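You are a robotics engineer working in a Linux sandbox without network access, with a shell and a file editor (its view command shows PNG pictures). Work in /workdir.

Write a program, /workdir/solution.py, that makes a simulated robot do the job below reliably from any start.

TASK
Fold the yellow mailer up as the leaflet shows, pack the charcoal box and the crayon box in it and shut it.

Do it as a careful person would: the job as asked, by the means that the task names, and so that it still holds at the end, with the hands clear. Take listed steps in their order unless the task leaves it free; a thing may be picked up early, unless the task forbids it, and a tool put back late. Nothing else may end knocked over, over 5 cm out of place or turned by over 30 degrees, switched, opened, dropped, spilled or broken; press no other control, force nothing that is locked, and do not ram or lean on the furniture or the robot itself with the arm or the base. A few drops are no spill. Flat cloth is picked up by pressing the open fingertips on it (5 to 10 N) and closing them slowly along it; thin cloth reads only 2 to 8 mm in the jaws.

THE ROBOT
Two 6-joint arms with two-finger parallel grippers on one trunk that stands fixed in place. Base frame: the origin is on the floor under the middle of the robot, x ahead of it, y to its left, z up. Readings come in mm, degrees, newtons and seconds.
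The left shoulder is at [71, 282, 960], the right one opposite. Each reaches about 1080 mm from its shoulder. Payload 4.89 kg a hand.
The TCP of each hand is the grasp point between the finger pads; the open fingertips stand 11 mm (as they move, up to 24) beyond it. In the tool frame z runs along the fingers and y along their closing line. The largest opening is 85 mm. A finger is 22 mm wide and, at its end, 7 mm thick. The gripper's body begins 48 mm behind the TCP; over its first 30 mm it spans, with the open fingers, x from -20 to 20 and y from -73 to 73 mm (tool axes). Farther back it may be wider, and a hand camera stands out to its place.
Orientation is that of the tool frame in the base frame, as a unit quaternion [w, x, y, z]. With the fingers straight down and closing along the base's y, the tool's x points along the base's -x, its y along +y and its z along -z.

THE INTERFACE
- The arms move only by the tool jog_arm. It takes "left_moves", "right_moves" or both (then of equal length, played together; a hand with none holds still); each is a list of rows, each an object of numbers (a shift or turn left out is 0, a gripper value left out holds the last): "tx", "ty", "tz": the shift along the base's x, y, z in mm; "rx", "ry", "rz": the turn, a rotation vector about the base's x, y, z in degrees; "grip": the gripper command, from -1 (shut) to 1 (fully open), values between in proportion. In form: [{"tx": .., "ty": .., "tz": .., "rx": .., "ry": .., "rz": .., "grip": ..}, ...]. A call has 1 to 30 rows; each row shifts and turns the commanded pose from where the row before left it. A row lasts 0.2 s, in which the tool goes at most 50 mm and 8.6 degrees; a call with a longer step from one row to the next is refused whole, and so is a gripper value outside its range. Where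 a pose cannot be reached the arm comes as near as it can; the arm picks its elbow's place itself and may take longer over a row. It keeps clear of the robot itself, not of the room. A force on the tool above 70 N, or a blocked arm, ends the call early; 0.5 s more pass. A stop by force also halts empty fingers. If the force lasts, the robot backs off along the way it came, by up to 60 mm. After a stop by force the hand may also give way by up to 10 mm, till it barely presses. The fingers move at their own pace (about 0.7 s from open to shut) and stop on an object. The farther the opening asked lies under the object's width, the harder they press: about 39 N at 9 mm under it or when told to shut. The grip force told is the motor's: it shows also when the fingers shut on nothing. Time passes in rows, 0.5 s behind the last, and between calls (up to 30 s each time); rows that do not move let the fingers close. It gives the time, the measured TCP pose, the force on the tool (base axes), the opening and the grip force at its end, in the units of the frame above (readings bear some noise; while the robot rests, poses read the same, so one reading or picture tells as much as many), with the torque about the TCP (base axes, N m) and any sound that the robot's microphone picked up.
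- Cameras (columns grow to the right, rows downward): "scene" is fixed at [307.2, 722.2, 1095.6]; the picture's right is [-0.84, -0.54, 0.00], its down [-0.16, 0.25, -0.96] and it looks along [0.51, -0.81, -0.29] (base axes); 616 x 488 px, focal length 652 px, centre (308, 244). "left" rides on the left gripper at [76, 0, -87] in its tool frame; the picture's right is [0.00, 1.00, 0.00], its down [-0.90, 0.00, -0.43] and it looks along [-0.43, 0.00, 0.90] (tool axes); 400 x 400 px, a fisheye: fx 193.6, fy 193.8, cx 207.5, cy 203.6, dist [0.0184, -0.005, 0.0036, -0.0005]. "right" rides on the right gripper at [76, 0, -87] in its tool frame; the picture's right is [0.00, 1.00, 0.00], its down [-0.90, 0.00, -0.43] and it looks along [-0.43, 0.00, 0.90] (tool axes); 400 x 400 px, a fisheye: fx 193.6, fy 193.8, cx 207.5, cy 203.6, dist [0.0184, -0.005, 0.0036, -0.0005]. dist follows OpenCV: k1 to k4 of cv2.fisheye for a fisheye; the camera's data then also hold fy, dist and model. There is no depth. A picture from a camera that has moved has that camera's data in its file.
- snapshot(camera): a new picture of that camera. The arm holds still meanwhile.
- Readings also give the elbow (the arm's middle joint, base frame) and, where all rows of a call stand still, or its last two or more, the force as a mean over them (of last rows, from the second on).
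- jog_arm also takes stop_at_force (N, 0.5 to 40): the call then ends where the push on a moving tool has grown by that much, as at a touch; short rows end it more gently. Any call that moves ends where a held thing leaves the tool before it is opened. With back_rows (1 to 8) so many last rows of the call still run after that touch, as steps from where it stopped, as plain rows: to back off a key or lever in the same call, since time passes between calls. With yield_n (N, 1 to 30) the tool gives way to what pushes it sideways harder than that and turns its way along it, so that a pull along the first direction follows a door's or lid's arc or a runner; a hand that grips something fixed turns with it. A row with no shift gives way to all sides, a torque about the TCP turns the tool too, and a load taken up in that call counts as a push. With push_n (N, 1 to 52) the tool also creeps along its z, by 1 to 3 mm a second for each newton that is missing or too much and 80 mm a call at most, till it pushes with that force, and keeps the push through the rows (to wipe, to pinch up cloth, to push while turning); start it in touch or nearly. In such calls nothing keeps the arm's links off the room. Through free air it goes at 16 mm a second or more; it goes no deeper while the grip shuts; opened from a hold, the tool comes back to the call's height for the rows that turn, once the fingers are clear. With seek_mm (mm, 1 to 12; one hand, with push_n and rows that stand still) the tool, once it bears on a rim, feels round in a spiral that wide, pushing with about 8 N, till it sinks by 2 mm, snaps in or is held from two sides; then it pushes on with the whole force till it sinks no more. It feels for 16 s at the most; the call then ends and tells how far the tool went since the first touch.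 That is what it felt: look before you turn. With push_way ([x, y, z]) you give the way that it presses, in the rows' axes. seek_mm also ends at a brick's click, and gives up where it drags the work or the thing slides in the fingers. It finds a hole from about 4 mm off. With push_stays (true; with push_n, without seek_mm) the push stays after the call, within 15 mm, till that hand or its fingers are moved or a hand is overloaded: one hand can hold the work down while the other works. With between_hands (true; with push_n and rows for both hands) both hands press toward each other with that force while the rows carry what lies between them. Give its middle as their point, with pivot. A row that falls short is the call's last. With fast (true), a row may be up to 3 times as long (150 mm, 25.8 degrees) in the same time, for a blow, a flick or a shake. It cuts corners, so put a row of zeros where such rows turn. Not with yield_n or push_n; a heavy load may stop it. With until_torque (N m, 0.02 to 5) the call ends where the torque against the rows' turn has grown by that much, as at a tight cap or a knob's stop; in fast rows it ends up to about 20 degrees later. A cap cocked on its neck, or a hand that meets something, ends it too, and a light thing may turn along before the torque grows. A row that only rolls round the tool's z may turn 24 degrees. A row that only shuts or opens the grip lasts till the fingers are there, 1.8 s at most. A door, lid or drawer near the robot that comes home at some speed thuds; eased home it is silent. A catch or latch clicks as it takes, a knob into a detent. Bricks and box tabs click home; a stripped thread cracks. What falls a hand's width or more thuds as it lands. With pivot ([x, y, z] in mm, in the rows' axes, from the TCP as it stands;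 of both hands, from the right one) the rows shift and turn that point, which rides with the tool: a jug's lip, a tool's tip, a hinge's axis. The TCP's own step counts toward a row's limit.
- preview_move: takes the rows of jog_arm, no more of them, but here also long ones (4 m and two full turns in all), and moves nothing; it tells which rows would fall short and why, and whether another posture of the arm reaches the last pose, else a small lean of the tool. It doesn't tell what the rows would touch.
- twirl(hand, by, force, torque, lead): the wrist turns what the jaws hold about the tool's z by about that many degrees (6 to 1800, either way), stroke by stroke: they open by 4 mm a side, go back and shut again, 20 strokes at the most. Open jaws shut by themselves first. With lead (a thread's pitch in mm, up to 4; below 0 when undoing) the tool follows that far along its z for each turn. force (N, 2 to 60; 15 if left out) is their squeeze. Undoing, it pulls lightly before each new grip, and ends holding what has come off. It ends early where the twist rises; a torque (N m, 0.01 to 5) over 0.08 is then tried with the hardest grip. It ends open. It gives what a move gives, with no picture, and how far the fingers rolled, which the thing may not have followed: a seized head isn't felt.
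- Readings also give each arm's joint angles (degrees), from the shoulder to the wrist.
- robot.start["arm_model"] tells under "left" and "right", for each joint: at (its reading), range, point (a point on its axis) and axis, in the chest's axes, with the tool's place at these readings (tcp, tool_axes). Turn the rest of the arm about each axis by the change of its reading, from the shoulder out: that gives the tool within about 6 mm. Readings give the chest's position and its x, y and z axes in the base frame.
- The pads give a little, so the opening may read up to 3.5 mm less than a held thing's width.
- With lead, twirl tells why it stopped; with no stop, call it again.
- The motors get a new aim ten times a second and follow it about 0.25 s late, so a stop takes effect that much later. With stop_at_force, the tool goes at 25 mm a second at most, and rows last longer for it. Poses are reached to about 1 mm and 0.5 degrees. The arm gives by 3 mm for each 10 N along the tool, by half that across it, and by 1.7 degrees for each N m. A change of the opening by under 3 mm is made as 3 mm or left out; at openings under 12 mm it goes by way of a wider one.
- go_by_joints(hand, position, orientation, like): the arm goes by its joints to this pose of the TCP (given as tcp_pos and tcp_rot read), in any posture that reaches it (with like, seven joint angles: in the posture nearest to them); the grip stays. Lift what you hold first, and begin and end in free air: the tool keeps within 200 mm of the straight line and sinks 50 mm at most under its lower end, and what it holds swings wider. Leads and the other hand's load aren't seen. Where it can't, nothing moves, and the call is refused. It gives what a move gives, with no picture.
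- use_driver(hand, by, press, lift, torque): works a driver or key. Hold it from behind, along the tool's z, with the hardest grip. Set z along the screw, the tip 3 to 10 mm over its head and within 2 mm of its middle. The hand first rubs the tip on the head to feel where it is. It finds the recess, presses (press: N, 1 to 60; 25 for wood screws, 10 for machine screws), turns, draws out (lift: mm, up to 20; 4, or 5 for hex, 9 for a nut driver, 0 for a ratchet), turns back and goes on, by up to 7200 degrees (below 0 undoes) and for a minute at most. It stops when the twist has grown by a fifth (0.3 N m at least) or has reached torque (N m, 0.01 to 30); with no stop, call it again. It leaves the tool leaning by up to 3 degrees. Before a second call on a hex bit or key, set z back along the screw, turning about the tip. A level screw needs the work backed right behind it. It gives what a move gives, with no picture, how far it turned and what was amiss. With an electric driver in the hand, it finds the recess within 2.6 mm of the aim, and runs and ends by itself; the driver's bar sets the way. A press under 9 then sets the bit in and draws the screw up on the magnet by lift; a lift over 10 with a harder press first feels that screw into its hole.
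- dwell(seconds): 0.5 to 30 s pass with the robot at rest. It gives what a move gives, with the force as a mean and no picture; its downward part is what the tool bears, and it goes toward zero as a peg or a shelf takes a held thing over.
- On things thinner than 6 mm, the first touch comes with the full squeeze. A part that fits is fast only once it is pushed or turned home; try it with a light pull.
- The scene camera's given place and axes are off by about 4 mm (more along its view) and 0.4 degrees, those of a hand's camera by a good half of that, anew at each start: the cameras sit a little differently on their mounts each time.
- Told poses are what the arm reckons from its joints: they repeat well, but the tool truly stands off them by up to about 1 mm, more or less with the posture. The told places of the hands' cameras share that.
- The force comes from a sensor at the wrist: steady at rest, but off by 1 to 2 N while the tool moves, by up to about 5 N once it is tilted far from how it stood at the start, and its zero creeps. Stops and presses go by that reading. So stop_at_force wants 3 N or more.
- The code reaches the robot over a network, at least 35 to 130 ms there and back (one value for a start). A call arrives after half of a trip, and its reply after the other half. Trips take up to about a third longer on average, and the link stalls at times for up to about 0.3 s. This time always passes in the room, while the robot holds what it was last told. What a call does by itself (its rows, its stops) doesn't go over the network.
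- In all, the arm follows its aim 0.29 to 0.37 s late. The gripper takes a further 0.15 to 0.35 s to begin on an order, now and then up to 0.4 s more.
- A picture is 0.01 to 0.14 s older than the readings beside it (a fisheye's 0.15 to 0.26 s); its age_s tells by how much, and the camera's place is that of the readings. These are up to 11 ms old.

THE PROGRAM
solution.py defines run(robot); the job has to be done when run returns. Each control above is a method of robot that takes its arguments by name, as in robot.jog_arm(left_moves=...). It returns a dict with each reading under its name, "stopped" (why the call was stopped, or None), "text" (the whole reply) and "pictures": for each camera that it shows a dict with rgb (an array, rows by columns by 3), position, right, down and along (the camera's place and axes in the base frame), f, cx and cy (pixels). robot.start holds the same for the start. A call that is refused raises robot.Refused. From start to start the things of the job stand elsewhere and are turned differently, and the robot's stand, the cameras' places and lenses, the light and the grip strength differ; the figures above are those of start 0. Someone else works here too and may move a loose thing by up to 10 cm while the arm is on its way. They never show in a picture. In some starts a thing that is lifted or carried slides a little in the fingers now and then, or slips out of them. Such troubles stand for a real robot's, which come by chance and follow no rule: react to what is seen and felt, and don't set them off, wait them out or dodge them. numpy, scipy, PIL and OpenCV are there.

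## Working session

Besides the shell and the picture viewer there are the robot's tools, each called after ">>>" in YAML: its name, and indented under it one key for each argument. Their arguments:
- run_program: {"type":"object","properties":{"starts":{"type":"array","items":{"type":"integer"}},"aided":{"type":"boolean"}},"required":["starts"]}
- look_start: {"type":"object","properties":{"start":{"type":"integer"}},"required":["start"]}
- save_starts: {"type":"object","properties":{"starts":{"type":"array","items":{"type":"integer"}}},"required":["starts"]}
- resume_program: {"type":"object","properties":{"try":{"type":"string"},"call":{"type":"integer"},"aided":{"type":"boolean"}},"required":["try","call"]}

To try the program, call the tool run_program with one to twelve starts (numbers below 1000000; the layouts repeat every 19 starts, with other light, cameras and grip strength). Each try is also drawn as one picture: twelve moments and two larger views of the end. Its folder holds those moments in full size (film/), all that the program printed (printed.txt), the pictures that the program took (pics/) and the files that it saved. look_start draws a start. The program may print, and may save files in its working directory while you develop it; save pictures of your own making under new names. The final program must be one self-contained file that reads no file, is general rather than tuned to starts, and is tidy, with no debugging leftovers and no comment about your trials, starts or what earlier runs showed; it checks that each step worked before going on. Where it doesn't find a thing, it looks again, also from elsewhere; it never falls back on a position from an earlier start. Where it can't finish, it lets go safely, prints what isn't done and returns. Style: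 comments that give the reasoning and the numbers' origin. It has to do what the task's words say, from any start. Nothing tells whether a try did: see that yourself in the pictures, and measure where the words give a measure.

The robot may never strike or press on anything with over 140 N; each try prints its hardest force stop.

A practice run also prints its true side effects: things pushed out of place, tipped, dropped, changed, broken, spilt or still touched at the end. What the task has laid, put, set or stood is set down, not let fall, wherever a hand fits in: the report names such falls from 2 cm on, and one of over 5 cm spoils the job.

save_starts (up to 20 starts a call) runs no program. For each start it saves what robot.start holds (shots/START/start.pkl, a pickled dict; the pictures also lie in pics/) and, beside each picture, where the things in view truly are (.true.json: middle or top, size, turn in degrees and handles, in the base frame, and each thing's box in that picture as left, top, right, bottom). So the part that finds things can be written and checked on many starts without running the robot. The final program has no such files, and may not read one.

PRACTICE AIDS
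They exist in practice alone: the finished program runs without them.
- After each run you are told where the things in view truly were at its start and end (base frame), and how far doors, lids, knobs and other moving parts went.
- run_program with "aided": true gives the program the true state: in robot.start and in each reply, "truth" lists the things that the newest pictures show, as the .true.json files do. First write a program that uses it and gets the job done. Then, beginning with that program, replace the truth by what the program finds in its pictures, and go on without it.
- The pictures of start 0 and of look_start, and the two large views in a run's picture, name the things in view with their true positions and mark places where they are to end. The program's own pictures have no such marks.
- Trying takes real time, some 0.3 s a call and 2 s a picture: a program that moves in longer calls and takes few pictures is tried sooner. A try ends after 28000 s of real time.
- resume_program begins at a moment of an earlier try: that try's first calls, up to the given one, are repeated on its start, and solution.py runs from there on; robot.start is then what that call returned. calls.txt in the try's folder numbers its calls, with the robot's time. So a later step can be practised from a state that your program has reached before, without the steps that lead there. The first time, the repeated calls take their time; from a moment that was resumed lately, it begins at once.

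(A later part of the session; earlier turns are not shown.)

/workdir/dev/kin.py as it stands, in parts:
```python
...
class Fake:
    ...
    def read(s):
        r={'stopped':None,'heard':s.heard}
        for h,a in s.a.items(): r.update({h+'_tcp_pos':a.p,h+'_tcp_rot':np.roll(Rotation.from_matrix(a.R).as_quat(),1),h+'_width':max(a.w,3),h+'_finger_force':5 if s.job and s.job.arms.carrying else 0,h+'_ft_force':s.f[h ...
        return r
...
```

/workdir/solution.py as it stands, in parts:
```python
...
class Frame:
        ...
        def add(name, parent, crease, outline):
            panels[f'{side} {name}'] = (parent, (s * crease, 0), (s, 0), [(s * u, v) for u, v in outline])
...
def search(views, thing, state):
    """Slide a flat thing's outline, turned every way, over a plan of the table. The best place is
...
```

```bash
cd /workdir && sed -n 760,1060p solution.py
```

```text
        """Take a box across its width, so far along from its middle, and lift it just off the table."""
        arms, s, width = self.arms, self.hand_for[name], BOXES[name][1]

        def over(h, opening):
            return place(np.array([box['x'], box['y'], TABLE + h]) + R[:, 0] * along, R, opening)
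        for _ in range(4):         # it may be moved while the hand is on its way, so it is measured from just above
            box = self.boxes[name]
            R = rot(Z, wrap(box['yaw'], 180)) @ DOWN
            arms.travel(s, over(130, 85))
            seen, share = locate([self.view_from(s, over(50, 85))], name, {**box, **self.mounts()})
            if share < .5:
                arms.shift(s, Z * 150)
                self.boxes[name] = self.find(name, box)
                continue
            self.boxes[name], turn = seen, wrap(seen['yaw'] - box['yaw'], 180)
            if np.hypot(seen['x'] - box['x'], seen['y'] - box['y']) + abs(turn) < 20:
                break
        else:
            raise Failed(f'the {name} is not where it is seen from above')
        box, R = seen, rot(Z, turn) @ R
        arms.move(s, over(26, width + 26), speed=15)
        if arms.move(s, over(5, width + 26), speed=5, touch=8):
            raise Blocked(f'the fingers came down on the {name}')
        # 4 mm under its width the carton is held with 10 to 20 N, which does it no harm.
        arms.move(s, over(5, width + 6), over(5, width - 4), rest=4)
        arms.carrying = s
        arms.move(s, over(22, width - 4), speed=5, rest=2)     # should it slip, it falls just clear of the fingertips

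    def set_down(self, s, spread):
        """Lower what is carried till it bears on something, and open the fingers by spread."""
        arms = self.arms
        arms.shift(s, -Z * 14, speed=2.5, touch=4)
        arms.carrying = None
        arms.grip(s, arms.aim[s][2] + spread, rest=4)

    def siding(self, name):
        """A box's place outside the circle that the blank sweeps (235 mm) and the hands' room round it."""
        s = self.hand_for[name]
        return np.array([690, -s * max(380, -s * self.M.at(0, 45, 0)[1] + 305), TABLE])

    def put_aside(self, name):
        """Bring the carried box to its siding, as low as it is, so that a slip would do no harm."""
        arms, s = self.arms, self.hand_for[name]
        p, R, width = arms.aim[s]
        spot = self.siding(name)
        low = place(spot + Z * 14, DOWN, width)
        arms.travel(s, (np.append(low[0][:2], p[2]), DOWN, width), low, speed=25, rest=1)
        self.set_down(s, 26)
        self.boxes[name].update(x=spot[0], y=spot[1], yaw=0)
        arms.shift(s, Z * 120)

    def park(self, name):
        self.pick(name)
        self.put_aside(name)

    def parked(self, name):
        box = self.boxes[name] = self.find(name, self.boxes[name], [self.arms.view(self.hand_for[name])])
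        return np.linalg.norm(frame_of(box).origin - self.siding(name)) < 30

    # -------- bringing the blank before the robot

    def drag(self, goal):
        """Slide the flat blank toward a goal under the shut fingertips of both hands."""
        arms, start = self.arms, self.M
        turn = wrap(goal.yaw - start.yaw)

        def on_the_way(f):
            middle = start.at(0, 45, 0) * (1 - f) + goal.at(0, 45, 0) * f
            return Frame(*(middle - rot(Z, start.yaw + turn * f) @ (0, 45, 0))[:2], start.yaw + turn * f)
        # Two spots well inside the card, within reach, and side by side far enough for both hands.
        card = np.zeros((600, 600), np.uint8)
        for _, _, _, outline in PANELS.values():
            cv2.fillPoly(card, [np.round(outline[:, :2] + 300).astype(np.int32)], 1)
        inside = cv2.distanceTransform(cv2.dilate(card, np.ones((3, 3), np.uint8)), cv2.DIST_L2, 5)[::10, ::10] >= 25
        spots = np.array([(u * 10 - 300, v * 10 - 300, CARD) for v, u in np.argwhere(inside)])
        track = np.stack([F.origin + spots @ F.R.T for F in map(on_the_way, (0, .5, 1))])
        reachable = (track[..., 0].min(0) > 600) & (track[..., 0].max(0) < 830)
        if not reachable.any():
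            raise Failed('the blank is out of reach')
        spots, x, y = spots[reachable], track[:, reachable, 0], track[:, reachable, 1]
        score = (np.minimum((y[:, :, None] - y[:, None]).min(0), 260) - .15 * abs(x[1, :, None] - x[1])
                 - .1 * abs(y[1, :, None] + y[1] - 2 * on_the_way(.5).at(0, 45, 0)[1]))
        spot = dict(zip((LEFT, RIGHT), spots[list(np.unravel_index(score.argmax(), score.shape))]))

        def both(*stations):
            return {s: [place(on_the_way(f).at(*spot[s]) + Z * up, rot(Z, turn * (f - .5)) @ DOWN, 0)
                        for f, up in stations] for s in HAND}
        arms.go(both((0, 90), (0, 6)))
        arms.go(both((0, -5)), speed=5, rest=2)        # about 10 N a hand
        arms.go(both(*((f, -5) for f in np.linspace(.1, 1, 10))), speed=12, rest=1)
        arms.go(both((1, 5), (1, 90)))

    def on_bench(self):
        return abs(wrap(BENCH.yaw - self.M.yaw)) < 3 and np.linalg.norm(BENCH.origin - self.M.origin) < 10

    def square_up(self):
        """The card lags behind the fingers, so it is measured and slid again till it lies right."""
        for _ in range(7):
            self.state = self.find('mailer', self.state)
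            turn = wrap(BENCH.yaw - self.M.yaw)
            if self.on_bench():
                return
            if abs(turn) < 60:
                self.drag(BENCH)
            else:                  # in strokes of under 60 degrees, with the far edge kept short of the leaflet
                F = Frame(0, 0, self.M.yaw + turn / (abs(turn) // 60 + 1))
                far = max((outline @ F.R[0]).max() for _, _, _, outline in PANELS.values())
                self.drag(Frame(905 - far, -F.at(0, 45, 0)[1], F.yaw))
        raise Blocked('the blank does not follow the fingers')

    def squared(self):
        self.state = self.find('mailer', self.state, [self.arms.view(s) for s in HAND])
        return self.on_bench() and self.calibrate()

    # -------- the front and back walls

    def lift_edge(self, s, crease, out, length, camera, push):
        """Raise a flap that lies flat. No finger gets under it, but a pad pressed on its cut edge takes
        it along by friction, to 48 degrees. It springs back to about 15."""
        arms = self.arms

        def pad(r, h):
            return pad_pose(crease + out * r + Z * h, out, camera, 5)
        arms.travel(s, pad(length + 6, 110), pad(length + 6, 8), rest=2)
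        for more in (1, 1.25, 1.5):
            arms.adopt(s)
            zero = arms.force(s)
            # The edge is only 3 mm high, so the table's true height is felt first.
            arms.move(s, pad(length + 6, -2), speed=4, rest=3)
            floor = -2 + np.clip((arms.force(s) - zero)[2] / arms.STIFFNESS - .3, 0, 3)
            arms.move(s, pad(length + 6, floor), pad(length - 2, floor), speed=4)
            start = [pad((length - 2) * cos(a), floor + length * sin(a)) for a in (0, 0, 0, 0, 0, 0, 2, 4, 6, 9, 12, 15)]
            arms.push_along(s, start, -out, push * more + zero @ out)
            if (arms.force(s) - zero) @ out > 3:       # the edge is still on the pad
                break
            arms.move(s, pad(length + 8, 35), pad(length + 6, 8), rest=2)
        else:
            raise Slipped('a flap could not be lifted off the table')
        # The arm is softer downward than sideways, so the arc narrows to keep up the push.
        off = arms.aim[s][0] - pad(0, 0)[0]
        r, first = np.hypot(off @ out, off[2]), np.degrees(np.arctan2(off[2], off @ out))
        arms.move(s, *(pad(*(r - (a - first) / 20) * ray(a)) for a in np.linspace(first, 48, 12)), speed=7, rest=2)
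        arms.shift(s, out * 20 + Z * 6, rest=1)
        arms.adopt(s)

    def get_under(self, s, crease, out, length, camera, push, height):
        """Bring the outer pad's tip (7 mm thick) low before a flap whose edge is now at that height."""
        if height < 10:
            self.lift_edge(s, crease, out, length, camera, push)
        else:
            self.arms.travel(s, pad_pose(crease + out * (length + 20) + Z * 130, out, camera, 22))
        self.arms.move(s, scoop_pose(crease, out, camera, length + 20, 24, lean=22),
                       pad_pose(crease + out * (length + 12) + Z * 5.5, out, camera, 45))

    def pinch_wing(self):
        """Take the lid's right wing by its faces, folded up by 50 degrees. Gives the hand's pose."""
        arms, M = self.arms, self.M
        crease = M.at(79.8, 176, 0)
        under = partial(scoop_pose, crease, M.U, -M.V)

        def on_wing(width):        # skewed in the wing's plane, which keeps the wrist from its dead point
            p, R, _ = under(18, 50, 0, 40)
            return about(under(18, 50, width, 40), p + R[:, 2] * tip_reach(0), M.way(-sin(50), 0, cos(50)), 15)
        R = M.tool((sin(35), 0, -cos(35)), (1, 0, 0))
        self.hold(LEFT, M.at(-10, 176, CARD), R, 0, (-10, 0, 0), 30, place(M.at(-10, 176, 130), R, 0))
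        self.get_under(RIGHT, crease, M.U, 51.3, -M.V, 10, 51.3 * sin(self.angle('right lid wing')))
        arms.move(RIGHT, under(40, 9), under(38, 20, 70, 40), under(34, 35, 55, 40), under(28, 50, 40, 40),
                  *map(on_wing, (40, 20, 3, 0)), speed=8, rest=4)
        if arms.width(RIGHT) < 1.5:
            raise Slipped("the lid's wing is not between the pads")
        arms.let_up(LEFT)
        arms.move(LEFT, backed(arms.aim[LEFT], 40, 40))
        return on_wing(0)

    def raise_lid(self, pinch):
        """Swing the lid and the back wall up by the pinched wing, and leave the wing flat again."""
        arms, M = self.arms, self.M
        raised = [about(pinch, M.at(0, 54, 1.5), M.U, a) for a in range(4, 89, 4)]
        arms.move(RIGHT, *raised, speed=10)
        # Bent forward, the wing would catch the side wall later; bent back to -20 degrees it rests flat.
        wing = partial(about, raised[-1], M.at(79.8, 54, 1.5), M.way(0, cos(88), sin(88)))
        arms.move(RIGHT, *map(wing, range(5, 71, 5)), speed=10, rest=5)
        arms.move(RIGHT, wing(50), turn=5)
        arms.grip(RIGHT, 30)
        arms.move(RIGHT, backed(arms.aim[RIGHT], 70))

    def back_wall(self):
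        """The back wall has no free edge. It is raised by the lid beyond it, then pushed over from behind."""
        arms, M = self.arms, self.M
        pinch = self.pinch_wing() if self.angle('back wall') < 25 else None
        R = M.tool((0, sin(48), -cos(48)), (0, -1, 0))             # leaning so far that the lid swings past upright
        self.hold(LEFT, M.at(0, -40, CARD), R, 85, (10, 0, 0), 32, place(M.at(0, -40, 100), R, 85))
        if pinch:
            self.raise_lid(pinch)
        R = M.tool((-.78, -.45, -.43), (0, -.8, .6))

        def behind(a, u=55):
            return place(M.at(u, *(54, 1.5) + 50 * ray(a) + 12 * ray(a - 90)), R, 0)
        arms.travel(RIGHT, *(place(M.at(u, 130, h), R, 0) for u, h in ((200, 90), (170, 19), (55, 19))))
        # The wall's ears meet the side flaps at 140 degrees. Held there, it comes to rest at about 82.
        arms.move(RIGHT, *map(behind, (35, 45, 60, 75, 90, 100, 110, 120, 130, 138, 146, 153)), speed=9)
        arms.wait(7)
        arms.move(RIGHT, *map(behind, (140, 120, 100, 80, 60)), behind(50, 170), speed=15)
        arms.shift(RIGHT, M.way(60, 0, 100))
        arms.let_up(LEFT)
        arms.move(LEFT, backed(arms.aim[LEFT], 40, 60))
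        arms.travel(LEFT, self.perch(LEFT))

    def back_wall_stands(self):
        guesses = (82, 0, 3), (40, 0, 3), (0, 0, 17)
        return self.look([RIGHT], ('back wall', 'lid', 'right lid wing'), guesses)[0] > 68

    def front_wall(self):
        arms, M = self.arms, self.M
        if LEFT not in arms.pressing:      # well back on the base, where the wall doesn't reach at 140 degrees
            R = M.tool((sin(30) * cos(14), sin(14), -cos(30) * cos(14)), (0, -1, 0))
            self.hold(LEFT, M.at(-25, 25, CARD), R, 0, (0, -6 * np.sign(R[2, 1]), 0), 30,
                      place(M.at(-40, -10, 110), R, 0), place(M.at(-25, 20, 40), R, 0))
        crease = M.at(40, -54, 0)

        def under(a, r=47):        # the jaws narrow as they come over the base, to stay off the back wall
            return scoop_pose(crease, -M.V, M.U, r, a, np.interp(a, (90, 120), (85, 40)))
        # This long crease takes 3.5 N at the edge, and the pads' friction is 0.5: 14 N is twice the need.
        self.get_under(RIGHT, crease, -M.V, 60.6, M.U, 14, 60.6 * sin(self.angle('front wall')))
        arms.move(RIGHT, under(7, 52), *map(under, range(20, 151, 10)), speed=8)
        arms.wait(7)
        arms.move(RIGHT, *map(under, range(140, 39, -20)), speed=12)
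        arms.move(RIGHT, backed(arms.aim[RIGHT], 40, 80))

    def front_wall_stands(self):
        return self.look([RIGHT], ['front wall'], ([82], [15]))[0] > 68

    # -------- the ears

    def sweeper(self, s, a, twist):
        """Axes for sweep: the hand leans outward by 45 degrees and swings a little with the flap."""
        psi = np.interp(a, (0, 90, 150), twist)
        return self.M.tool((-s * cos(psi), sin(psi), -1), (0, -1, 0))

    def sweep(self, s, finger, top, back):
        """Push a flap round its upright crease to top degrees with the shut fingertips, and let it spring back."""
        arms = self.arms
        start = finger(-10, 40, 6)
        arms.travel(s, backed(start, back), backed(start, 40), start)
        arms.move(s, *map(finger, (*range(0, top - 5, 15), top)), speed=9)
        arms.wait(4)
        arms.move(s, *map(finger, (top - 15, 120, 100, 80, 65)), backed(finger(65), back), speed=20)

    def ear(self, s, e):
        """Pushed low down, the ear bends its wall outward least. From 153 degrees it comes back to 88."""
        M, wall = self.M, self.angle(f'{END[e]} wall')
        up, inward = M.way(0, e * cos(wall), sin(wall)), M.way(0, -e * sin(wall), cos(wall))

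        def finger(a, r=34, gap=0):
            point = M.at(s * 87.5, e * 54, 1.5) + up * 11 + (s * M.U * cos(a) + inward * sin(a)) * r
            R = self.sweeper(s, a, (-5, 0, 18) if e == BACK else (5, 0, -5))
            p = against(point, s * M.U * sin(a) - inward * cos(a), R, gap)[0]
            return np.append(p[:2], TABLE + 13 - R[2, 2] * tip_reach(0)), R, 0
        self.sweep(s, finger, 153, 130)

    def ears(self, s):
        self.work_with(s)
        for e, end in END.items():
            if self.angle(f'{HAND[s]} {end} ear') < 50:
                self.ear(s, e)

    def ears_are_in(self, s):
        creases = [f'{HAND[s]} {end} ear' for end in END.values()]
        return min(self.look([s], creases, ((88, 88), (88, 5), (5, 88), (5, 5)))) >= 50

    # -------- the side walls

    def nudge(self, s, e):
        """Push the front or back wall upright again. Leaning out, it tips its ears up into the side wall's fold."""
        M = self.M
        R = M.tool((-s * .78, -.45, -.43), (0, -.8, .6)) if e == BACK else M.tool((-s * .5, .45, -.74), (0, -1, 0))

        def finger(a):
            return against(M.at(s * 62, e * (54 + 48 * cos(a)), 1.5 + 48 * sin(a)), M.way(0, e * sin(a), -cos(a)), R)
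        way_in = [(finger(55)[0] + M.way(s * u, 0, h), R, 0) for u, h in ((130, 90), (70, 15), (0, 0))]
        self.arms.travel(s, *way_in)
        # The back wall stops short, or the lid's wing would come into the side flap's way.
        self.arms.move(s, finger(75), finger(91 if e == FRONT else 89), speed=6, rest=10)
        self.arms.move(s, finger(75), *way_in[::-1], speed=25)
        self.state[f'{END[e]} wall'] = 82

    def flap_height(self, s):
        """How high a side flap's free edge stands over the table."""
        return side_point(*map(self.angle, side_creases(s)), 60)[1]

    def raise_side(self, s):
        """Lift a side flap, till it stays high enough for the shut fingers to get under it."""
        self.work_with(s)
        arms, M = self.arms, self.M
        for e, end in END.items():
            if self.angle(f'{end} wall') < 85:
                self.nudge(s, e)

        def under(u, h):
            return pad_pose(M.at(s * u, 0, h), s * M.U, -M.V, 45)
        self.get_under(s, M.at(s * 151.8, 0, 0), s * M.U, 66.7, -M.V, 10, self.flap_height(s))
```

```bash
cd /workdir && sed -n 1060,1340p solution.py
```

```text
        self.get_under(s, M.at(s * 151.8, 0, 0), s * M.U, 66.7, -M.V, 10, self.flap_height(s))
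        curl = [under(*side_point(outer, 18, 5, 36)) for outer in (10, 25, 40, 52, 64)]
        arms.move(s, under(205, 5), *curl, speed=8, rest=3)
        arms.move(s, *curl[3:0:-1], under(235, 25), under(245, 70), speed=15)

    def side_is_raised(self, s):
        self.look([s], side_creases(s), ((28, 1, 16), (0, 0, 10)))
        return self.flap_height(s) > 35

    def curl_in(self, s):
        """Stand the outer wall up and swing the inner wall down over the ears. The jaws end astride both."""
        arms, M = self.arms, self.M
        outer, top, inner = map(self.angle, side_creases(s))

        def inner_pad(point, lean=45, width=0):
            R = M.tool((-s * sin(lean), sin(5), -cos(lean)), (0, -1, 0))
            return place(M.at(s * point[0], 0, point[1]), R, width, (0, -np.sign(R[:, 1] @ M.U) * s * width / 2, 0))

        def astride(top, inner, r, lean=45):           # the other pad's tip lies on the outer wall
            point = side_point(89.5, top, inner, r)
            return inner_pad(point, lean, (92.8 - point[0]) / cos(lean))
        if top + inner < 65:
            arms.travel(s, inner_pad((245, 90)), inner_pad((235, 14)))
            arms.move(s, inner_pad((200, 15)), *(inner_pad(side_point(a, 12, 4, r, 7))
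                                                 for a, r in ((30, 28), (52, 22), (74, 16))), speed=9)
            # Of the two creases at the wall's top, the one that gives first grows softer and takes the whole
            # bend. That should be the outer one, so the pad pushes close to them.
            for station in ((22, 10, 13), (45, 12, 10), (70, 14, 9), (95, 18, 9, 43)):
                arms.move(s, astride(*station), speed=5, turn=4)
            arms.move(s, astride(120, 22, 9, 38), speed=5, turn=4, rest=8)
        else:                      # once curled, the flap fits between the open jaws
            behind = partial(scoop_pose, M.at(s * 90.8, 0, 0), s * M.U, -M.V, 44)
            arms.travel(s, backed(behind(outer - 15), 60, 60), backed(behind(outer - 15), 30))
            arms.move(s, *map(behind, np.linspace(outer - 15, 89, 6)), speed=8)
            arms.move(s, astride(60, 60, 22, 35), speed=6, turn=4, rest=4)
        arms.move(s, astride(100, 46, 22, 25), astride(97, 54, 38, 12), astride(92, 62, 52, 0), speed=6, turn=4, rest=2)

    def roll_side(self, s):
        """Roll a side wall in, squeeze its three layers (9.6 mm) together and drive its two tabs home."""
        self.work_with(s)
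        arms, M = self.arms, self.M

        def clamp(width, h, v=22):     # tilted along the wall, so that at h = 23 the palm meets the wall's top
            return place(M.at(s * (92.3 - max(width, 9.6) / 2), v, h), M.tool((0, 1, -1), (0, -1, 0)), width)

        def press():                   # in steps of 10 N, short of the robot's stop; a light grip lets the layers slide
            for h in range(26, -15, -5):
                if arms.clicks < 2 and arms.force(s)[2] < 48:
                    arms.move(s, clamp(7, h), rest=3)
            arms.move(s, (*arms.pose(s)[:2], 7), speed=8, rest=2)
            return arms.clicks >= 2
        if self.angle(side_creases(s)[0]) > 80:        # it stands already, on its tabs
            arms.travel(s, clamp(27, 130, 0), clamp(27, 85, 0))
        else:
            arms.clicks = 0
            self.curl_in(s)
        arms.move(s, clamp(27, 24), speed=6, turn=4, rest=1)
        # The tabs drag on the base, so the hand eases up while the jaws close.
        for width, h in (23, 25), (19, 27), (15, 29), (10, 31), (5, 33), (0, 35), (0, 37):
            arms.move(s, clamp(width, h), rest=3)
            if arms.width(s) < 10:
                break
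        if not press():
            # Ears that are tipped up jam under the wall's top. Once the other hand has pushed their
            # walls upright, the clamp keeps them down.
            self.leave(-s)
            for e in END:
                self.nudge(-s, e)
            arms.travel(-s, self.perch(-s))
            press()
        arms.grip(s, 30, rest=4)
        p, R, _ = clamp(30, 85, 0)
        arms.move(s, (p, R, 30), (p + M.way(s * 45, -10, 30), R, 30))

    def side_is_rolled(self, s):
        """Each tab clicks as it locks. A wall whose tabs have missed their slots may stand on them for
        a while, or springs out to about 50 degrees."""
        locked, home = self.arms.clicks >= 2, (89.6, 82, 97)
        if locked:                 # the wall's top has pressed the ears down, and with them these walls upright
            self.state.update({f'{end} wall': 88 for end in END.values()})
        stands = self.look([s], side_creases(s), (home, (50, 40, 72), (45, 5, 25)))[0] > 80
        if stands:
            self.state.update(zip(side_creases(s), home))
        return stands and locked

    # -------- packing

    def berth(self, name):
        """The crayon box goes crosswise on the base, the charcoal box lengthwise on top of it. So the
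        hand (146 mm wide when open) fits in, and the boxes leave room for the wings and the tuck flap."""
        v, turn, floor = (4, 90, CARD) if name == 'crayon box' else (-13, 0, CARD + 17)
        x, y, _ = self.M.at(0, v, 0)
        return {'x': x, 'y': y, 'yaw': self.M.yaw + turn, 'h': floor}

    def pack(self, name):
        arms, s, width = self.arms, self.hand_for[name], BOXES[name][1]
        for hand in list(arms.pressing):
            self.leave(hand)
            self.look(HAND)
        M, berth = self.M, self.berth(name)
        # The crayon box is held off its middle, which keeps the hand away from the upright lid.
        R, along = (M.tool(-Z, (0, -1, 0)), 10) if name == 'crayon box' else (M.tool(-Z, (s, 0, 0)), 0)
        v = M.local(frame_of(berth).origin)[1] - along

        def hand(u, v, h, opening=width - 4):
            return place(M.at(s * u, v, h), R, opening)
        self.pick(name, along)
        arms.travel(s, hand(230, -35, 22), hand(185, -35, 84), hand(0, -35, 84), hand(0, v, 84), speed=25)
        if arms.move(s, hand(0, v, berth['h'] + 14), speed=5, rest=1, touch=8):
            raise Blocked(f'the {name} does not go in')
        self.set_down(s, 11)
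        arms.move(s, hand(0, v, 70, width + 7), hand(0, -35, 95, width + 7), hand(180, -35, 130, width + 7), speed=15)

    def packed(self, name):
        """Within the walls all light is yellowish, so a box is told only by not being card."""
        self.look(HAND)
        M, s = self.M, self.hand_for[name]
        view = self.view_from(s, place(M.at(s * 20, -25, 150), M.tool((0, .1, -1), (0, -1, 0)), 85))
        self.arms.travel(s, self.perch(s))
        top = view.covered({0: view.outlines(name, {**self.berth(name), **self.mounts()})[0]}) > 0
        if view.looks['mailer'][top].mean() < .25:
            return True
        self.boxes[name] = self.find(name, {'h': 0})
        return False

    # -------- the lid

    def pinch_lid(self, s):
        """Hold the upright lid from above, across the tuck flap's crease (167 mm up). The palm
        stays just clear of the flap's edge (222 mm)."""
        if self.pinching == s:
            return

        def hand(u, v, h, width):
            return place(self.M.at(s * u, v, h), self.M.tool(-Z, (s, 0, 0)), width)
        self.arms.travel(s, hand(190, -15, 245, 70), hand(20, 55, 245, 70), hand(20, 55, 168, 70))
        self.pinching = s
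        self.arms.move(s, hand(20, 55, 162, 35), hand(20, 55, 154, 15), hand(20, 55, 154, 0), speed=5, rest=4)
        if self.arms.width(s) < 1.5:
            raise Slipped('the lid is not between the pads')

    def wing(self, s):
        """The wings must stand a little inward, or they would land on the side walls."""
        M = self.M

        def finger(a, r=35, gap=0):
            return against(M.at(s * (79.8 + r * cos(a)), 55 - r * sin(a), 117), M.way(s * sin(a), cos(a), 0),
                           self.sweeper(s, a, (-5, 0, 18)), gap)
        if self.pinching == s:
            self.leave(s)
        self.pinch_lid(-s)
        self.arms.move(s, place(M.at(s * 230, 20, 190), self.perch(s)[1], 0))
        self.sweep(s, finger, 170, 110)

    def wing_is_in(self, s):
        return self.look([s], [f'{HAND[s]} lid wing'], ([95], [5]))[0] > 80

    def hold_rim(self):
        """Press the right wall's top with both fingertips, leaning outward so that the lid passes by."""
        M = self.M
        R = M.tool((-sin(23), 0, -cos(23)), (1, 0, 0))
        self.hold(RIGHT, M.at(84.5, -4, 66), R, 64, (-11, 0, 0), 22,
                  place(M.at(170, -4, 150), R, 64), place(M.at(110, -4, 90), R, 64))

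    def at_lid(self, point, pitch, width, spot=(0, 0, 0)):
        """The left hand at a point (v, h), its fingers pitched from straight down toward the back."""
        return place(self.M.at(-12, *point), rot(self.M.U, pitch) @ self.M.tool(-Z, (LEFT, 0, 0)), width, spot)

    def bend_flap(self):
        """Fold the tuck flap to 104 degrees only: its spring against the front wall is what keeps the lid shut.
        The lid is leaned back meanwhile, since a hand pitched beyond 80 degrees brings its wrist onto the table."""
        arms, lid, flap = self.arms, 0, 0

        def on_flap(lid, flap, r=18, width=0):
            return self.at_lid(lid_point(lid, 104.7, flap, r), lid + flap, width)
        if not self.pinching:      # after a miss the lid hangs half open; the lower pad lifts it by the flap's edge
            flap = self.angle('tuck flap')
            lid = min(self.angle('lid'), 60 - flap)
            lift = [self.at_lid(lid_point(a, 104.7, flap, 55.3), lid + flap, 60, (0, -off, -22))
                    for a, off in zip(np.linspace(self.angle('lid'), lid, 6), (10, 26, 28, 28, 28, 28))]
            arms.travel(LEFT, backed(lift[0], 80, 70), backed(lift[0], 60))
            self.pinching = LEFT
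            arms.move(LEFT, *lift, on_flap(lid, flap, 25, 16), speed=8, rest=2)
        arms.grip(LEFT, 16, rest=2)
        arms.move(LEFT, on_flap(lid, flap, width=16), on_flap(lid, flap), speed=12, rest=4)
        if arms.width(LEFT) < 1.5:
            raise Slipped('the tuck flap is not between the pads')
        arms.move(LEFT, *(on_flap(*angles) for angles in np.linspace((lid, flap), (-30, 104), 20)), speed=10, turn=5, rest=5)
        arms.move(LEFT, *(on_flap(*angles) for angles in np.linspace((-30, 104), (8, 57), 8)), speed=10, turn=5, rest=1)
        arms.grip(LEFT, 24)
        arms.move(LEFT, on_flap(3, 57, 80, 24), speed=15)
        self.pinching = None

    def shut_lid(self):
        """One pad pushes the lid over. The other bends the tuck flap to 118 degrees, so that its edge
        passes inside the front wall; then the lid is pressed home."""
        arms = self.arms

        def on_lid(lid, r, pitch, width, off=1.5):
            return self.at_lid(lid_point(lid, r, off=off), pitch, width, (0, width / 2, 0))

        def astride(lid, flap, r):
            span = lid_point(lid, 74.7, off=1.5) - lid_point(lid, 104.7, flap, r, 1.5)
            return on_lid(lid, 74.7, np.degrees(np.arctan2(span[1], span[0])), np.hypot(*span))
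        self.hold_rim()
        if self.angle('lid') < 70:                     # beyond that, the flap is in the box already
            self.bend_flap()
            arms.move(LEFT, on_lid(0, 190, 0, 85, 10), on_lid(-18, 150, -22, 85), on_lid(-18, 92, -22, 85), speed=25)
            arms.move(LEFT, *(on_lid(lid, r, -22, 85) for lid, r in ((0, 90), (20, 85), (30, 82), (40, 80), (48, 77))), speed=8)
            for flap, r in ((50, 44), (65, 40), (80, 36), (95, 32), (105, 30), (118, 29)):
                arms.move(LEFT, astride(48, flap, r), speed=6, turn=4, rest=2)
                if arms.width(LEFT) > arms.aim[LEFT][2] + 8:
                    raise Blocked("the tuck flap's edge is caught on the pad")
            arms.move(LEFT, *(astride(lid, 118, 29) for lid in (54, 60, 66)), speed=5, rest=2)
            width = arms.aim[LEFT][2]
            arms.move(LEFT, on_lid(66, 74.7, 15, width), on_lid(67, 74.7, 0, width), speed=6, turn=4)
        else:
            arms.travel(LEFT, backed(on_lid(60, 80, -8, 30), 60), on_lid(60, 80, -8, 30))
        arms.move(LEFT, *(on_lid(lid, 80, -8, 30) for lid in (75, 83, 88, 92, 95)), speed=5, rest=5)
        arms.move(LEFT, on_lid(80, 80, -8, 30), speed=5)
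        arms.shift(LEFT, self.M.way(-60, 0, 80))
        self.leave(RIGHT)

    def lid_is_shut(self):
        """A lid whose flap has missed the box springs half open."""
        return self.look(HAND, ('lid', 'tuck flap'), ((91, 88), (50, 60), (55, 0), (0, 52), (0, 0)))[0] > 79

    # -------- the whole

    def steps(self):
        """In the leaflet's order: what is to be done, the way to do it, and the check that it is."""
        def step(words, act, check, *which):
            return words, partial(act, *which), partial(check, *which)
        steps = [step(f'put the {name} aside', self.park, self.parked, name) for name in BOXES]
        steps += [step('lay the blank square', self.square_up, self.squared),
                  step('fold up the back wall', self.back_wall, self.back_wall_stands),
                  step('fold up the front wall', self.front_wall, self.front_wall_stands)]
        steps += [step(f'fold in the {HAND[s]} ears', self.ears, self.ears_are_in, s) for s in (RIGHT, LEFT)]
        for s in (LEFT, RIGHT):
            steps += [step(f'raise the {HAND[s]} side', self.raise_side, self.side_is_raised, s),
                      step(f'roll in the {HAND[s]} wall', self.roll_side, self.side_is_rolled, s)]
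        steps += [step(f'pack the {name}', self.pack, self.packed, name) for name in BOXES]
        steps += [step(f'fold in the {HAND[s]} wing', self.wing, self.wing_is_in, s) for s in (LEFT, RIGHT)]
        return steps + [step('shut the lid', self.shut_lid, self.lid_is_shut)]

    def insist(self, words, act, check):
        """Do a step till its check passes, four times at most."""
        for _ in range(4):
            try:
                act()
            except Setback as setback:
                print(f'While trying to {words}: {setback}')
                self.let_go()
            try:
                if check():
                    return
            except Setback:
                self.let_go()
        raise Failed(f'could not {words}')


def run(robot):
    job = Job(robot)
    todo = job.steps()
    try:
        job.find_all()
        while todo:
            job.insist(*todo[0])
            del todo[0]
        print('The mailer is folded, packed and shut.')
    except Failed as failure:
        job.let_go()
        print(f'Stopped, as {failure}. Not done:', ', '.join(words for words, _, _ in todo))
```

```bash
cd /workdir && python3 - <<'E'
import ast,re,collections
src=open('solution.py').read()
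t=ast.parse(src)
defs=set()
for n in ast.walk(t):
    if isinstance(n,(ast.FunctionDef,ast.ClassDef)): defs.add(n.name)
    if isinstance(n,(ast.Import,ast.ImportFrom)):
        for a in n.names: defs.add((a.asname or a.name).split('.')[0])
for n in t.body:
    if isinstance(n,ast.Assign):
        for x in ast.walk(n.targets[0]):
            if isinstance(x,ast.Name): defs.add(x.id)
used=collections.Counter()
for n in ast.walk(t):
    if isinstance(n,ast.Name) and isinstance(n.ctx,ast.Load): used[n.id]+=1
    if isinstance(n,ast.Attribute) and isinstance(n.ctx,ast.Load): used[n.attr]+=1
print('unused:',[d for d in defs if not used[d]])
# unused locals
for f in ast.walk(t):
    if isinstance(f,ast.FunctionDef):
        st={n.id for n in ast.walk(f) if isinstance(n,ast.Name) and isinstance(n.ctx,ast.Store)}|{a.arg for a in f.args.args}
        ld={n.id for n in ast.walk(f) if isinstance(n,ast.Name) and isinstance(n.ctx,ast.Load)}
        u=st-ld-{'_','self'}
        if u: print(f.name,u)
print([l for l in src.splitlines() if re.search(r'open\(|truth|pickle|imwrite|trial run|start \d|DEBUG|hook',l)])
print(max(map(len,src.splitlines())))
E
cp solution.py dev/final_045.py
```

```text
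unused: ['run', '__init__']
faces {'eye'}
put_aside {'R'}
[]
128
```

>>> run_program:
  starts: [30,32,33,34,35,36,37,38,41,43,48,50]
  aided: false

```text
start 30: the program ran to its end; ended at 841 s after 354 calls; force stops 0; side effects: none; picture: runs/045_start30/film.png
truly, at the start (base frame, mm): yellow mailer middle [665.0, -51.0, 741.0], turned -70.0 degrees; charcoal box middle [684.0, 391.0, 748.0], turned 33.0 degrees; yellow mailer inside top [669.0, -49.0, 743.0], turned -70.0 degrees; crayon box middle [652.0, -408.0, 748.0], turned 57.0 degrees; yellow mailer left inner wall middle [600.0, 126.0, 741.0], turned to 0.0 degrees (shut 90.0, open 0.0); yellow mailer right inner wall middle [731.0, -227.0, 741.0], turned to 0.0 degrees (shut 90.0, open 0.0); yellow mailer right wall top middle [720.0, -196.0, 741.0], turned to 0.0 degrees (shut 90.0, open 0.0); yellow mailer right front ear middle [626.0, -184.0, 741.0], turned to -0.0 degrees (shut 90.0, open 0.0); yellow mailer right outer wall middle [708.0, -164.0, 741.0], turned to -0.0 degrees (shut 90.0, open 0.0); yellow mailer left wall top middle [611.0, 95.0, 741.0], turned to 0.0 degrees (shut 90.0, open 0.0); yellow mailer left back ear middle [705.0, 83.0, 741.0], turned to 0.0 degrees (shut 90.0, open 0.0); yellow mailer left outer wall middle [623.0, 63.0, 741.0], turned to -0.0 degrees (shut 90.0, open 0.0); yellow mailer right back ear middle [782.0, -126.0, 741.0], turned to 0.0 degrees (shut 90.0, open 0.0); yellow mailer left lid wing middle [787.0, 103.0, 741.0], turned to 0.0 degrees (shut 90.0, open 0.0); yellow mailer front wall middle [587.0, -80.0, 741.0], turned to 0.0 degrees (shut 90.0, open 0.0); yellow mailer left front ear middle [549.0, 25.0, 741.0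], turned to -0.0 degrees (shut 90.0, open 0.0)
truly, at the end (base frame, mm): yellow mailer right wall top middle [665.0, -93.0, 803.0], turned to 80.0 degrees (shut 90.0, open 0.0); yellow mailer left wall top middle [659.0, 82.0, 803.0], turned to 83.6 degrees (shut 90.0, open 0.0); yellow mailer right outer wall middle [665.0, -97.0, 772.0], turned to 89.6 degrees (shut 90.0, open 0.0); yellow mailer left outer wall middle [659.0, 85.0, 772.0], turned to 89.6 degrees (shut 90.0, open 0.0); yellow mailer right inner wall middle [665.0, -89.0, 774.0], turned to 99.3 degrees (shut 90.0, open 0.0); yellow mailer left inner wall middle [659.0, 78.0, 773.0], turned to 95.7 degrees (shut 90.0, open 0.0); yellow mailer left lid wing middle [660.0, 71.0, 778.0], turned to 96.1 degrees (shut 90.0, open 0.0); yellow mailer lid middle [662.0, -6.0, 800.0], turned to 91.3 degrees (shut 90.0, open 0.0); yellow mailer front wall middle [608.0, -8.0, 772.0], turned to 89.2 degrees (shut 90.0, open 0.0); leaflet middle [1061.0, -12.0, 873.0], turned -100.0 degrees
truly, parts that move: yellow mailer left inner wall turns from 90 (shut) to 0 (open) degrees: 0 at the start, 0 to 112.7 on the way, 95.7 at the end; yellow mailer right inner wall turns from 90 (shut) to 0 (open) degrees: 0 at the start, 0 to 105 on the way, 99.3 at the end; yellow mailer right wall top turns from 90 (shut) to 0 (open) degrees: 0 at the start, 0 to 99 on the way, 80 at the end; yellow mailer right front ear turns from 90 (shut) to 0 (open) degrees: -0 at the start, -11.6 to 151 on the way, 89.5 at the end; yellow mailer right outer wall turns from 90 (shut) to 0 (open) degrees: -0 at the start, -0 to 90.4 on the way, 89.6 at the end; yellow mailer left wall top turns from 90 (shut) to 0 (open) degrees: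 0 at the start, 0 to 84.9 on the way, 83.6 at the end; yellow mailer left back ear turns from 90 (shut) to 0 (open) degrees: 0 at the start, -0.8 to 153.3 on the way, 89.5 at the end; yellow mailer left outer wall turns from 90 (shut) to 0 (open) degrees: -0 at the start, -0 to 91.7 on the way, 89.6 at the end
The mailer is folded, packed and shut.

start 32: the program ran to its end; ended at 834 s after 360 calls; force stops 0; side effects: none; picture: runs/045_start32/film.png
truly, at the start (base frame, mm): yellow mailer middle [738.0, 66.0, 741.0], turned -124.0 degrees; charcoal box middle [653.0, 277.0, 748.0], turned 35.0 degrees; yellow mailer inside top [742.0, 63.0, 743.0], turned -124.0 degrees; crayon box middle [652.0, -209.0, 748.0], turned -75.0 degrees; yellow mailer right inner wall middle [633.0, -91.0, 741.0], turned to 0.0 degrees (shut 90.0, open 0.0); yellow mailer right wall top middle [651.0, -63.0, 741.0], turned to 0.0 degrees (shut 90.0, open 0.0); yellow mailer right outer wall middle [670.0, -35.0, 741.0], turned to -0.0 degrees (shut 90.0, open 0.0); yellow mailer right front ear middle [607.0, 20.0, 741.0], turned to -0.0 degrees (shut 90.0, open 0.0); yellow mailer left front ear middle [732.0, 204.0, 741.0], turned to -0.0 degrees (shut 90.0, open 0.0); yellow mailer right back ear middle [745.0, -73.0, 741.0], turned to 0.0 degrees (shut 90.0, open 0.0); yellow mailer front wall middle [669.0, 113.0, 741.0], turned to 0.0 degrees (shut 90.0, open 0.0); yellow mailer left inner wall middle [844.0, 222.0, 741.0], turned to 0.0 degrees (shut 90.0, open 0.0); yellow mailer left wall top middle [825.0, 194.0, 741.0], turned to 0.0 degrees (shut 90.0, open 0.0); yellow mailer right lid wing middle [820.0, -113.0, 741.0], turned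 to 0.0 degrees (shut 90.0, open 0.0); yellow mailer left outer wall middle [806.0, 166.0, 741.0], turned to -0.0 degrees (shut 90.0, open 0.0); yellow mailer back wall middle [808.0, 18.0, 741.0], turned to -0.0 degrees (shut 90.0, open 0.0)
truly, at the end (base frame, mm): yellow mailer right wall top middle [655.0, -88.0, 803.0], turned to 80.5 degrees (shut 90.0, open 0.0); yellow mailer left wall top middle [655.0, 87.0, 803.0], turned to 79.9 degrees (shut 90.0, open 0.0); yellow mailer right outer wall middle [655.0, -91.0, 772.0], turned to 89.6 degrees (shut 90.0, open 0.0); yellow mailer left outer wall middle [655.0, 91.0, 772.0], turned to 89.6 degrees (shut 90.0, open 0.0); yellow mailer right inner wall middle [655.0, -84.0, 774.0], turned to 98.7 degrees (shut 90.0, open 0.0); yellow mailer left inner wall middle [655.0, 84.0, 774.0], turned to 99.3 degrees (shut 90.0, open 0.0); yellow mailer lid middle [655.0, 0.0, 800.0], turned to 91.3 degrees (shut 90.0, open 0.0); yellow mailer front wall middle [601.0, 0.0, 772.0], turned to 89.2 degrees (shut 90.0, open 0.0)
truly, parts that move: yellow mailer right inner wall turns from 90 (shut) to 0 (open) degrees: 0 at the start, 0 to 100 on the way, 98.7 at the end; yellow mailer right wall top turns from 90 (shut) to 0 (open) degrees: 0 at the start, -1.1 to 98.9 on the way, 80.5 at the end; yellow mailer right outer wall turns from 90 (shut) to 0 (open) degrees: -0 at the start, -0 to 90.4 on the way, 89.6 at the end; yellow mailer right front ear turns from 90 (shut) to 0 (open) degrees: -0 at the start, -8.1 to 149.4 on the way, 89.5 at the end; yellow mailer left front ear turns from 90 (shut) to 0 (open) degrees: -0 at the start, -8.1 to 153.1 on the way, 89.5 at the end; yellow mailer right back ear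 turns from 90 (shut) to 0 (open) degrees: 0 at the start, -10.8 to 152.1 on the way, 89.5 at the end; yellow mailer front wall turns from 90 (shut) to 0 (open) degrees: 0 at the start, 0 to 138.8 on the way, 89.2 at the end; yellow mailer left inner wall turns from 90 (shut) to 0 (open) degrees: 0 at the start, 0 to 112.8 on the way, 99.3 at the end
The mailer is folded, packed and shut.

start 33: the program ran to its end; ended at 51 s after 36 calls; force stops 0; side effects: none; picture: runs/045_start33/film.png
truly, at the start (base frame, mm): yellow mailer middle [696.0, 173.0, 741.0], turned -81.0 degrees; charcoal box middle [873.0, 408.0, 748.0], turned 21.0 degrees; yellow mailer inside top [700.0, 174.0, 743.0], turned -81.0 degrees; crayon box middle [829.0, -46.0, 748.0], turned 84.0 degrees; yellow mailer right inner wall middle [726.0, -13.0, 741.0], turned to 0.0 degrees (shut 90.0, open 0.0); yellow mailer left inner wall middle [667.0, 359.0, 741.0], turned to 0.0 degrees (shut 90.0, open 0.0); yellow mailer right wall top middle [720.0, 20.0, 741.0], turned to 0.0 degrees (shut 90.0, open 0.0); yellow mailer left wall top middle [672.0, 326.0, 741.0], turned to 0.0 degrees (shut 90.0, open 0.0); yellow mailer right front ear middle [632.0, 50.0, 741.0], turned to -0.0 degrees (shut 90.0, open 0.0); yellow mailer left outer wall middle [677.0, 293.0, 741.0], turned to -0.0 degrees (shut 90.0, open 0.0); yellow mailer right outer wall middle [715.0, 53.0, 741.0], turned to -0.0 degrees (shut 90.0, open 0.0); yellow mailer left front ear middle [597.0, 270.0, 741.0], turned to -0.0 degrees (shut 90.0, open 0.0); yellow mailer left back ear middle [761.0, 296.0, 741.0], turned to 0.0 degrees (shut 90.0, open 0.0); yellow mailer right back ear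 middle [796.0, 76.0, 741.0], turned to 0.0 degrees (shut 90.0, open 0.0); yellow mailer left lid wing middle [846.0, 300.0, 741.0], turned to 0.0 degrees (shut 90.0, open 0.0); yellow mailer front wall middle [613.0, 160.0, 741.0], turned to 0.0 degrees (shut 90.0, open 0.0)
truly, at the end (base frame, mm): yellow mailer middle [696.0, 173.0, 741.0], turned -81.0 degrees; charcoal box middle [873.0, 408.0, 748.0], turned 21.0 degrees; yellow mailer inside top [700.0, 174.0, 743.0], turned -81.0 degrees; crayon box middle [829.0, -46.0, 748.0], turned 84.0 degrees; yellow mailer left outer wall middle [677.0, 293.0, 741.0], turned to -0.0 degrees (shut 90.0, open 0.0); yellow mailer left back ear middle [761.0, 296.0, 741.0], turned to 0.0 degrees (shut 90.0, open 0.0); yellow mailer back wall middle [780.0, 186.0, 741.0], turned to -0.0 degrees (shut 90.0, open 0.0); yellow mailer left wall top middle [672.0, 326.0, 741.0], turned to 0.0 degrees (shut 90.0, open 0.0); yellow mailer left front ear middle [597.0, 270.0, 741.0], turned to -0.0 degrees (shut 90.0, open 0.0); yellow mailer front wall middle [613.0, 160.0, 741.0], turned to 0.0 degrees (shut 90.0, open 0.0); yellow mailer left inner wall middle [667.0, 359.0, 741.0], turned to 0.0 degrees (shut 90.0, open 0.0); yellow mailer left lid wing middle [846.0, 300.0, 741.0], turned to 0.0 degrees (shut 90.0, open 0.0); yellow mailer lid middle [862.0, 199.0, 741.0], turned to -0.0 degrees (shut 90.0, open 0.0); yellow mailer right outer wall middle [715.0, 53.0, 741.0], turned to -0.0 degrees (shut 90.0, open 0.0); yellow mailer right back ear middle [796.0, 76.0, 741.0], turned to 0.0 degrees (shut 90.0, open 0.0); yellow mailer right front ear middle [632.0, 50.0, 741.0], turned to -0.0 degrees (shut 90.0, open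 0.0)
truly, parts that move: yellow mailer right inner wall turns from 90 (shut) to 0 (open) degrees: 0 at the start, 0 to 0 on the way, 0 at the end; yellow mailer left inner wall turns from 90 (shut) to 0 (open) degrees: 0 at the start, 0 to 0 on the way, 0 at the end; yellow mailer right wall top turns from 90 (shut) to 0 (open) degrees: 0 at the start, 0 to 0 on the way, 0 at the end; yellow mailer left wall top turns from 90 (shut) to 0 (open) degrees: 0 at the start, 0 to 0 on the way, 0 at the end; yellow mailer right front ear turns from 90 (shut) to 0 (open) degrees: -0 at the start, -0 to -0 on the way, -0 at the end; yellow mailer left outer wall turns from 90 (shut) to 0 (open) degrees: -0 at the start, -0 to -0 on the way, -0 at the end; yellow mailer right outer wall turns from 90 (shut) to 0 (open) degrees: -0 at the start, -0 to -0 on the way, -0 at the end; yellow mailer left front ear turns from 90 (shut) to 0 (open) degrees: -0 at the start, -0 to -0 on the way, -0 at the end
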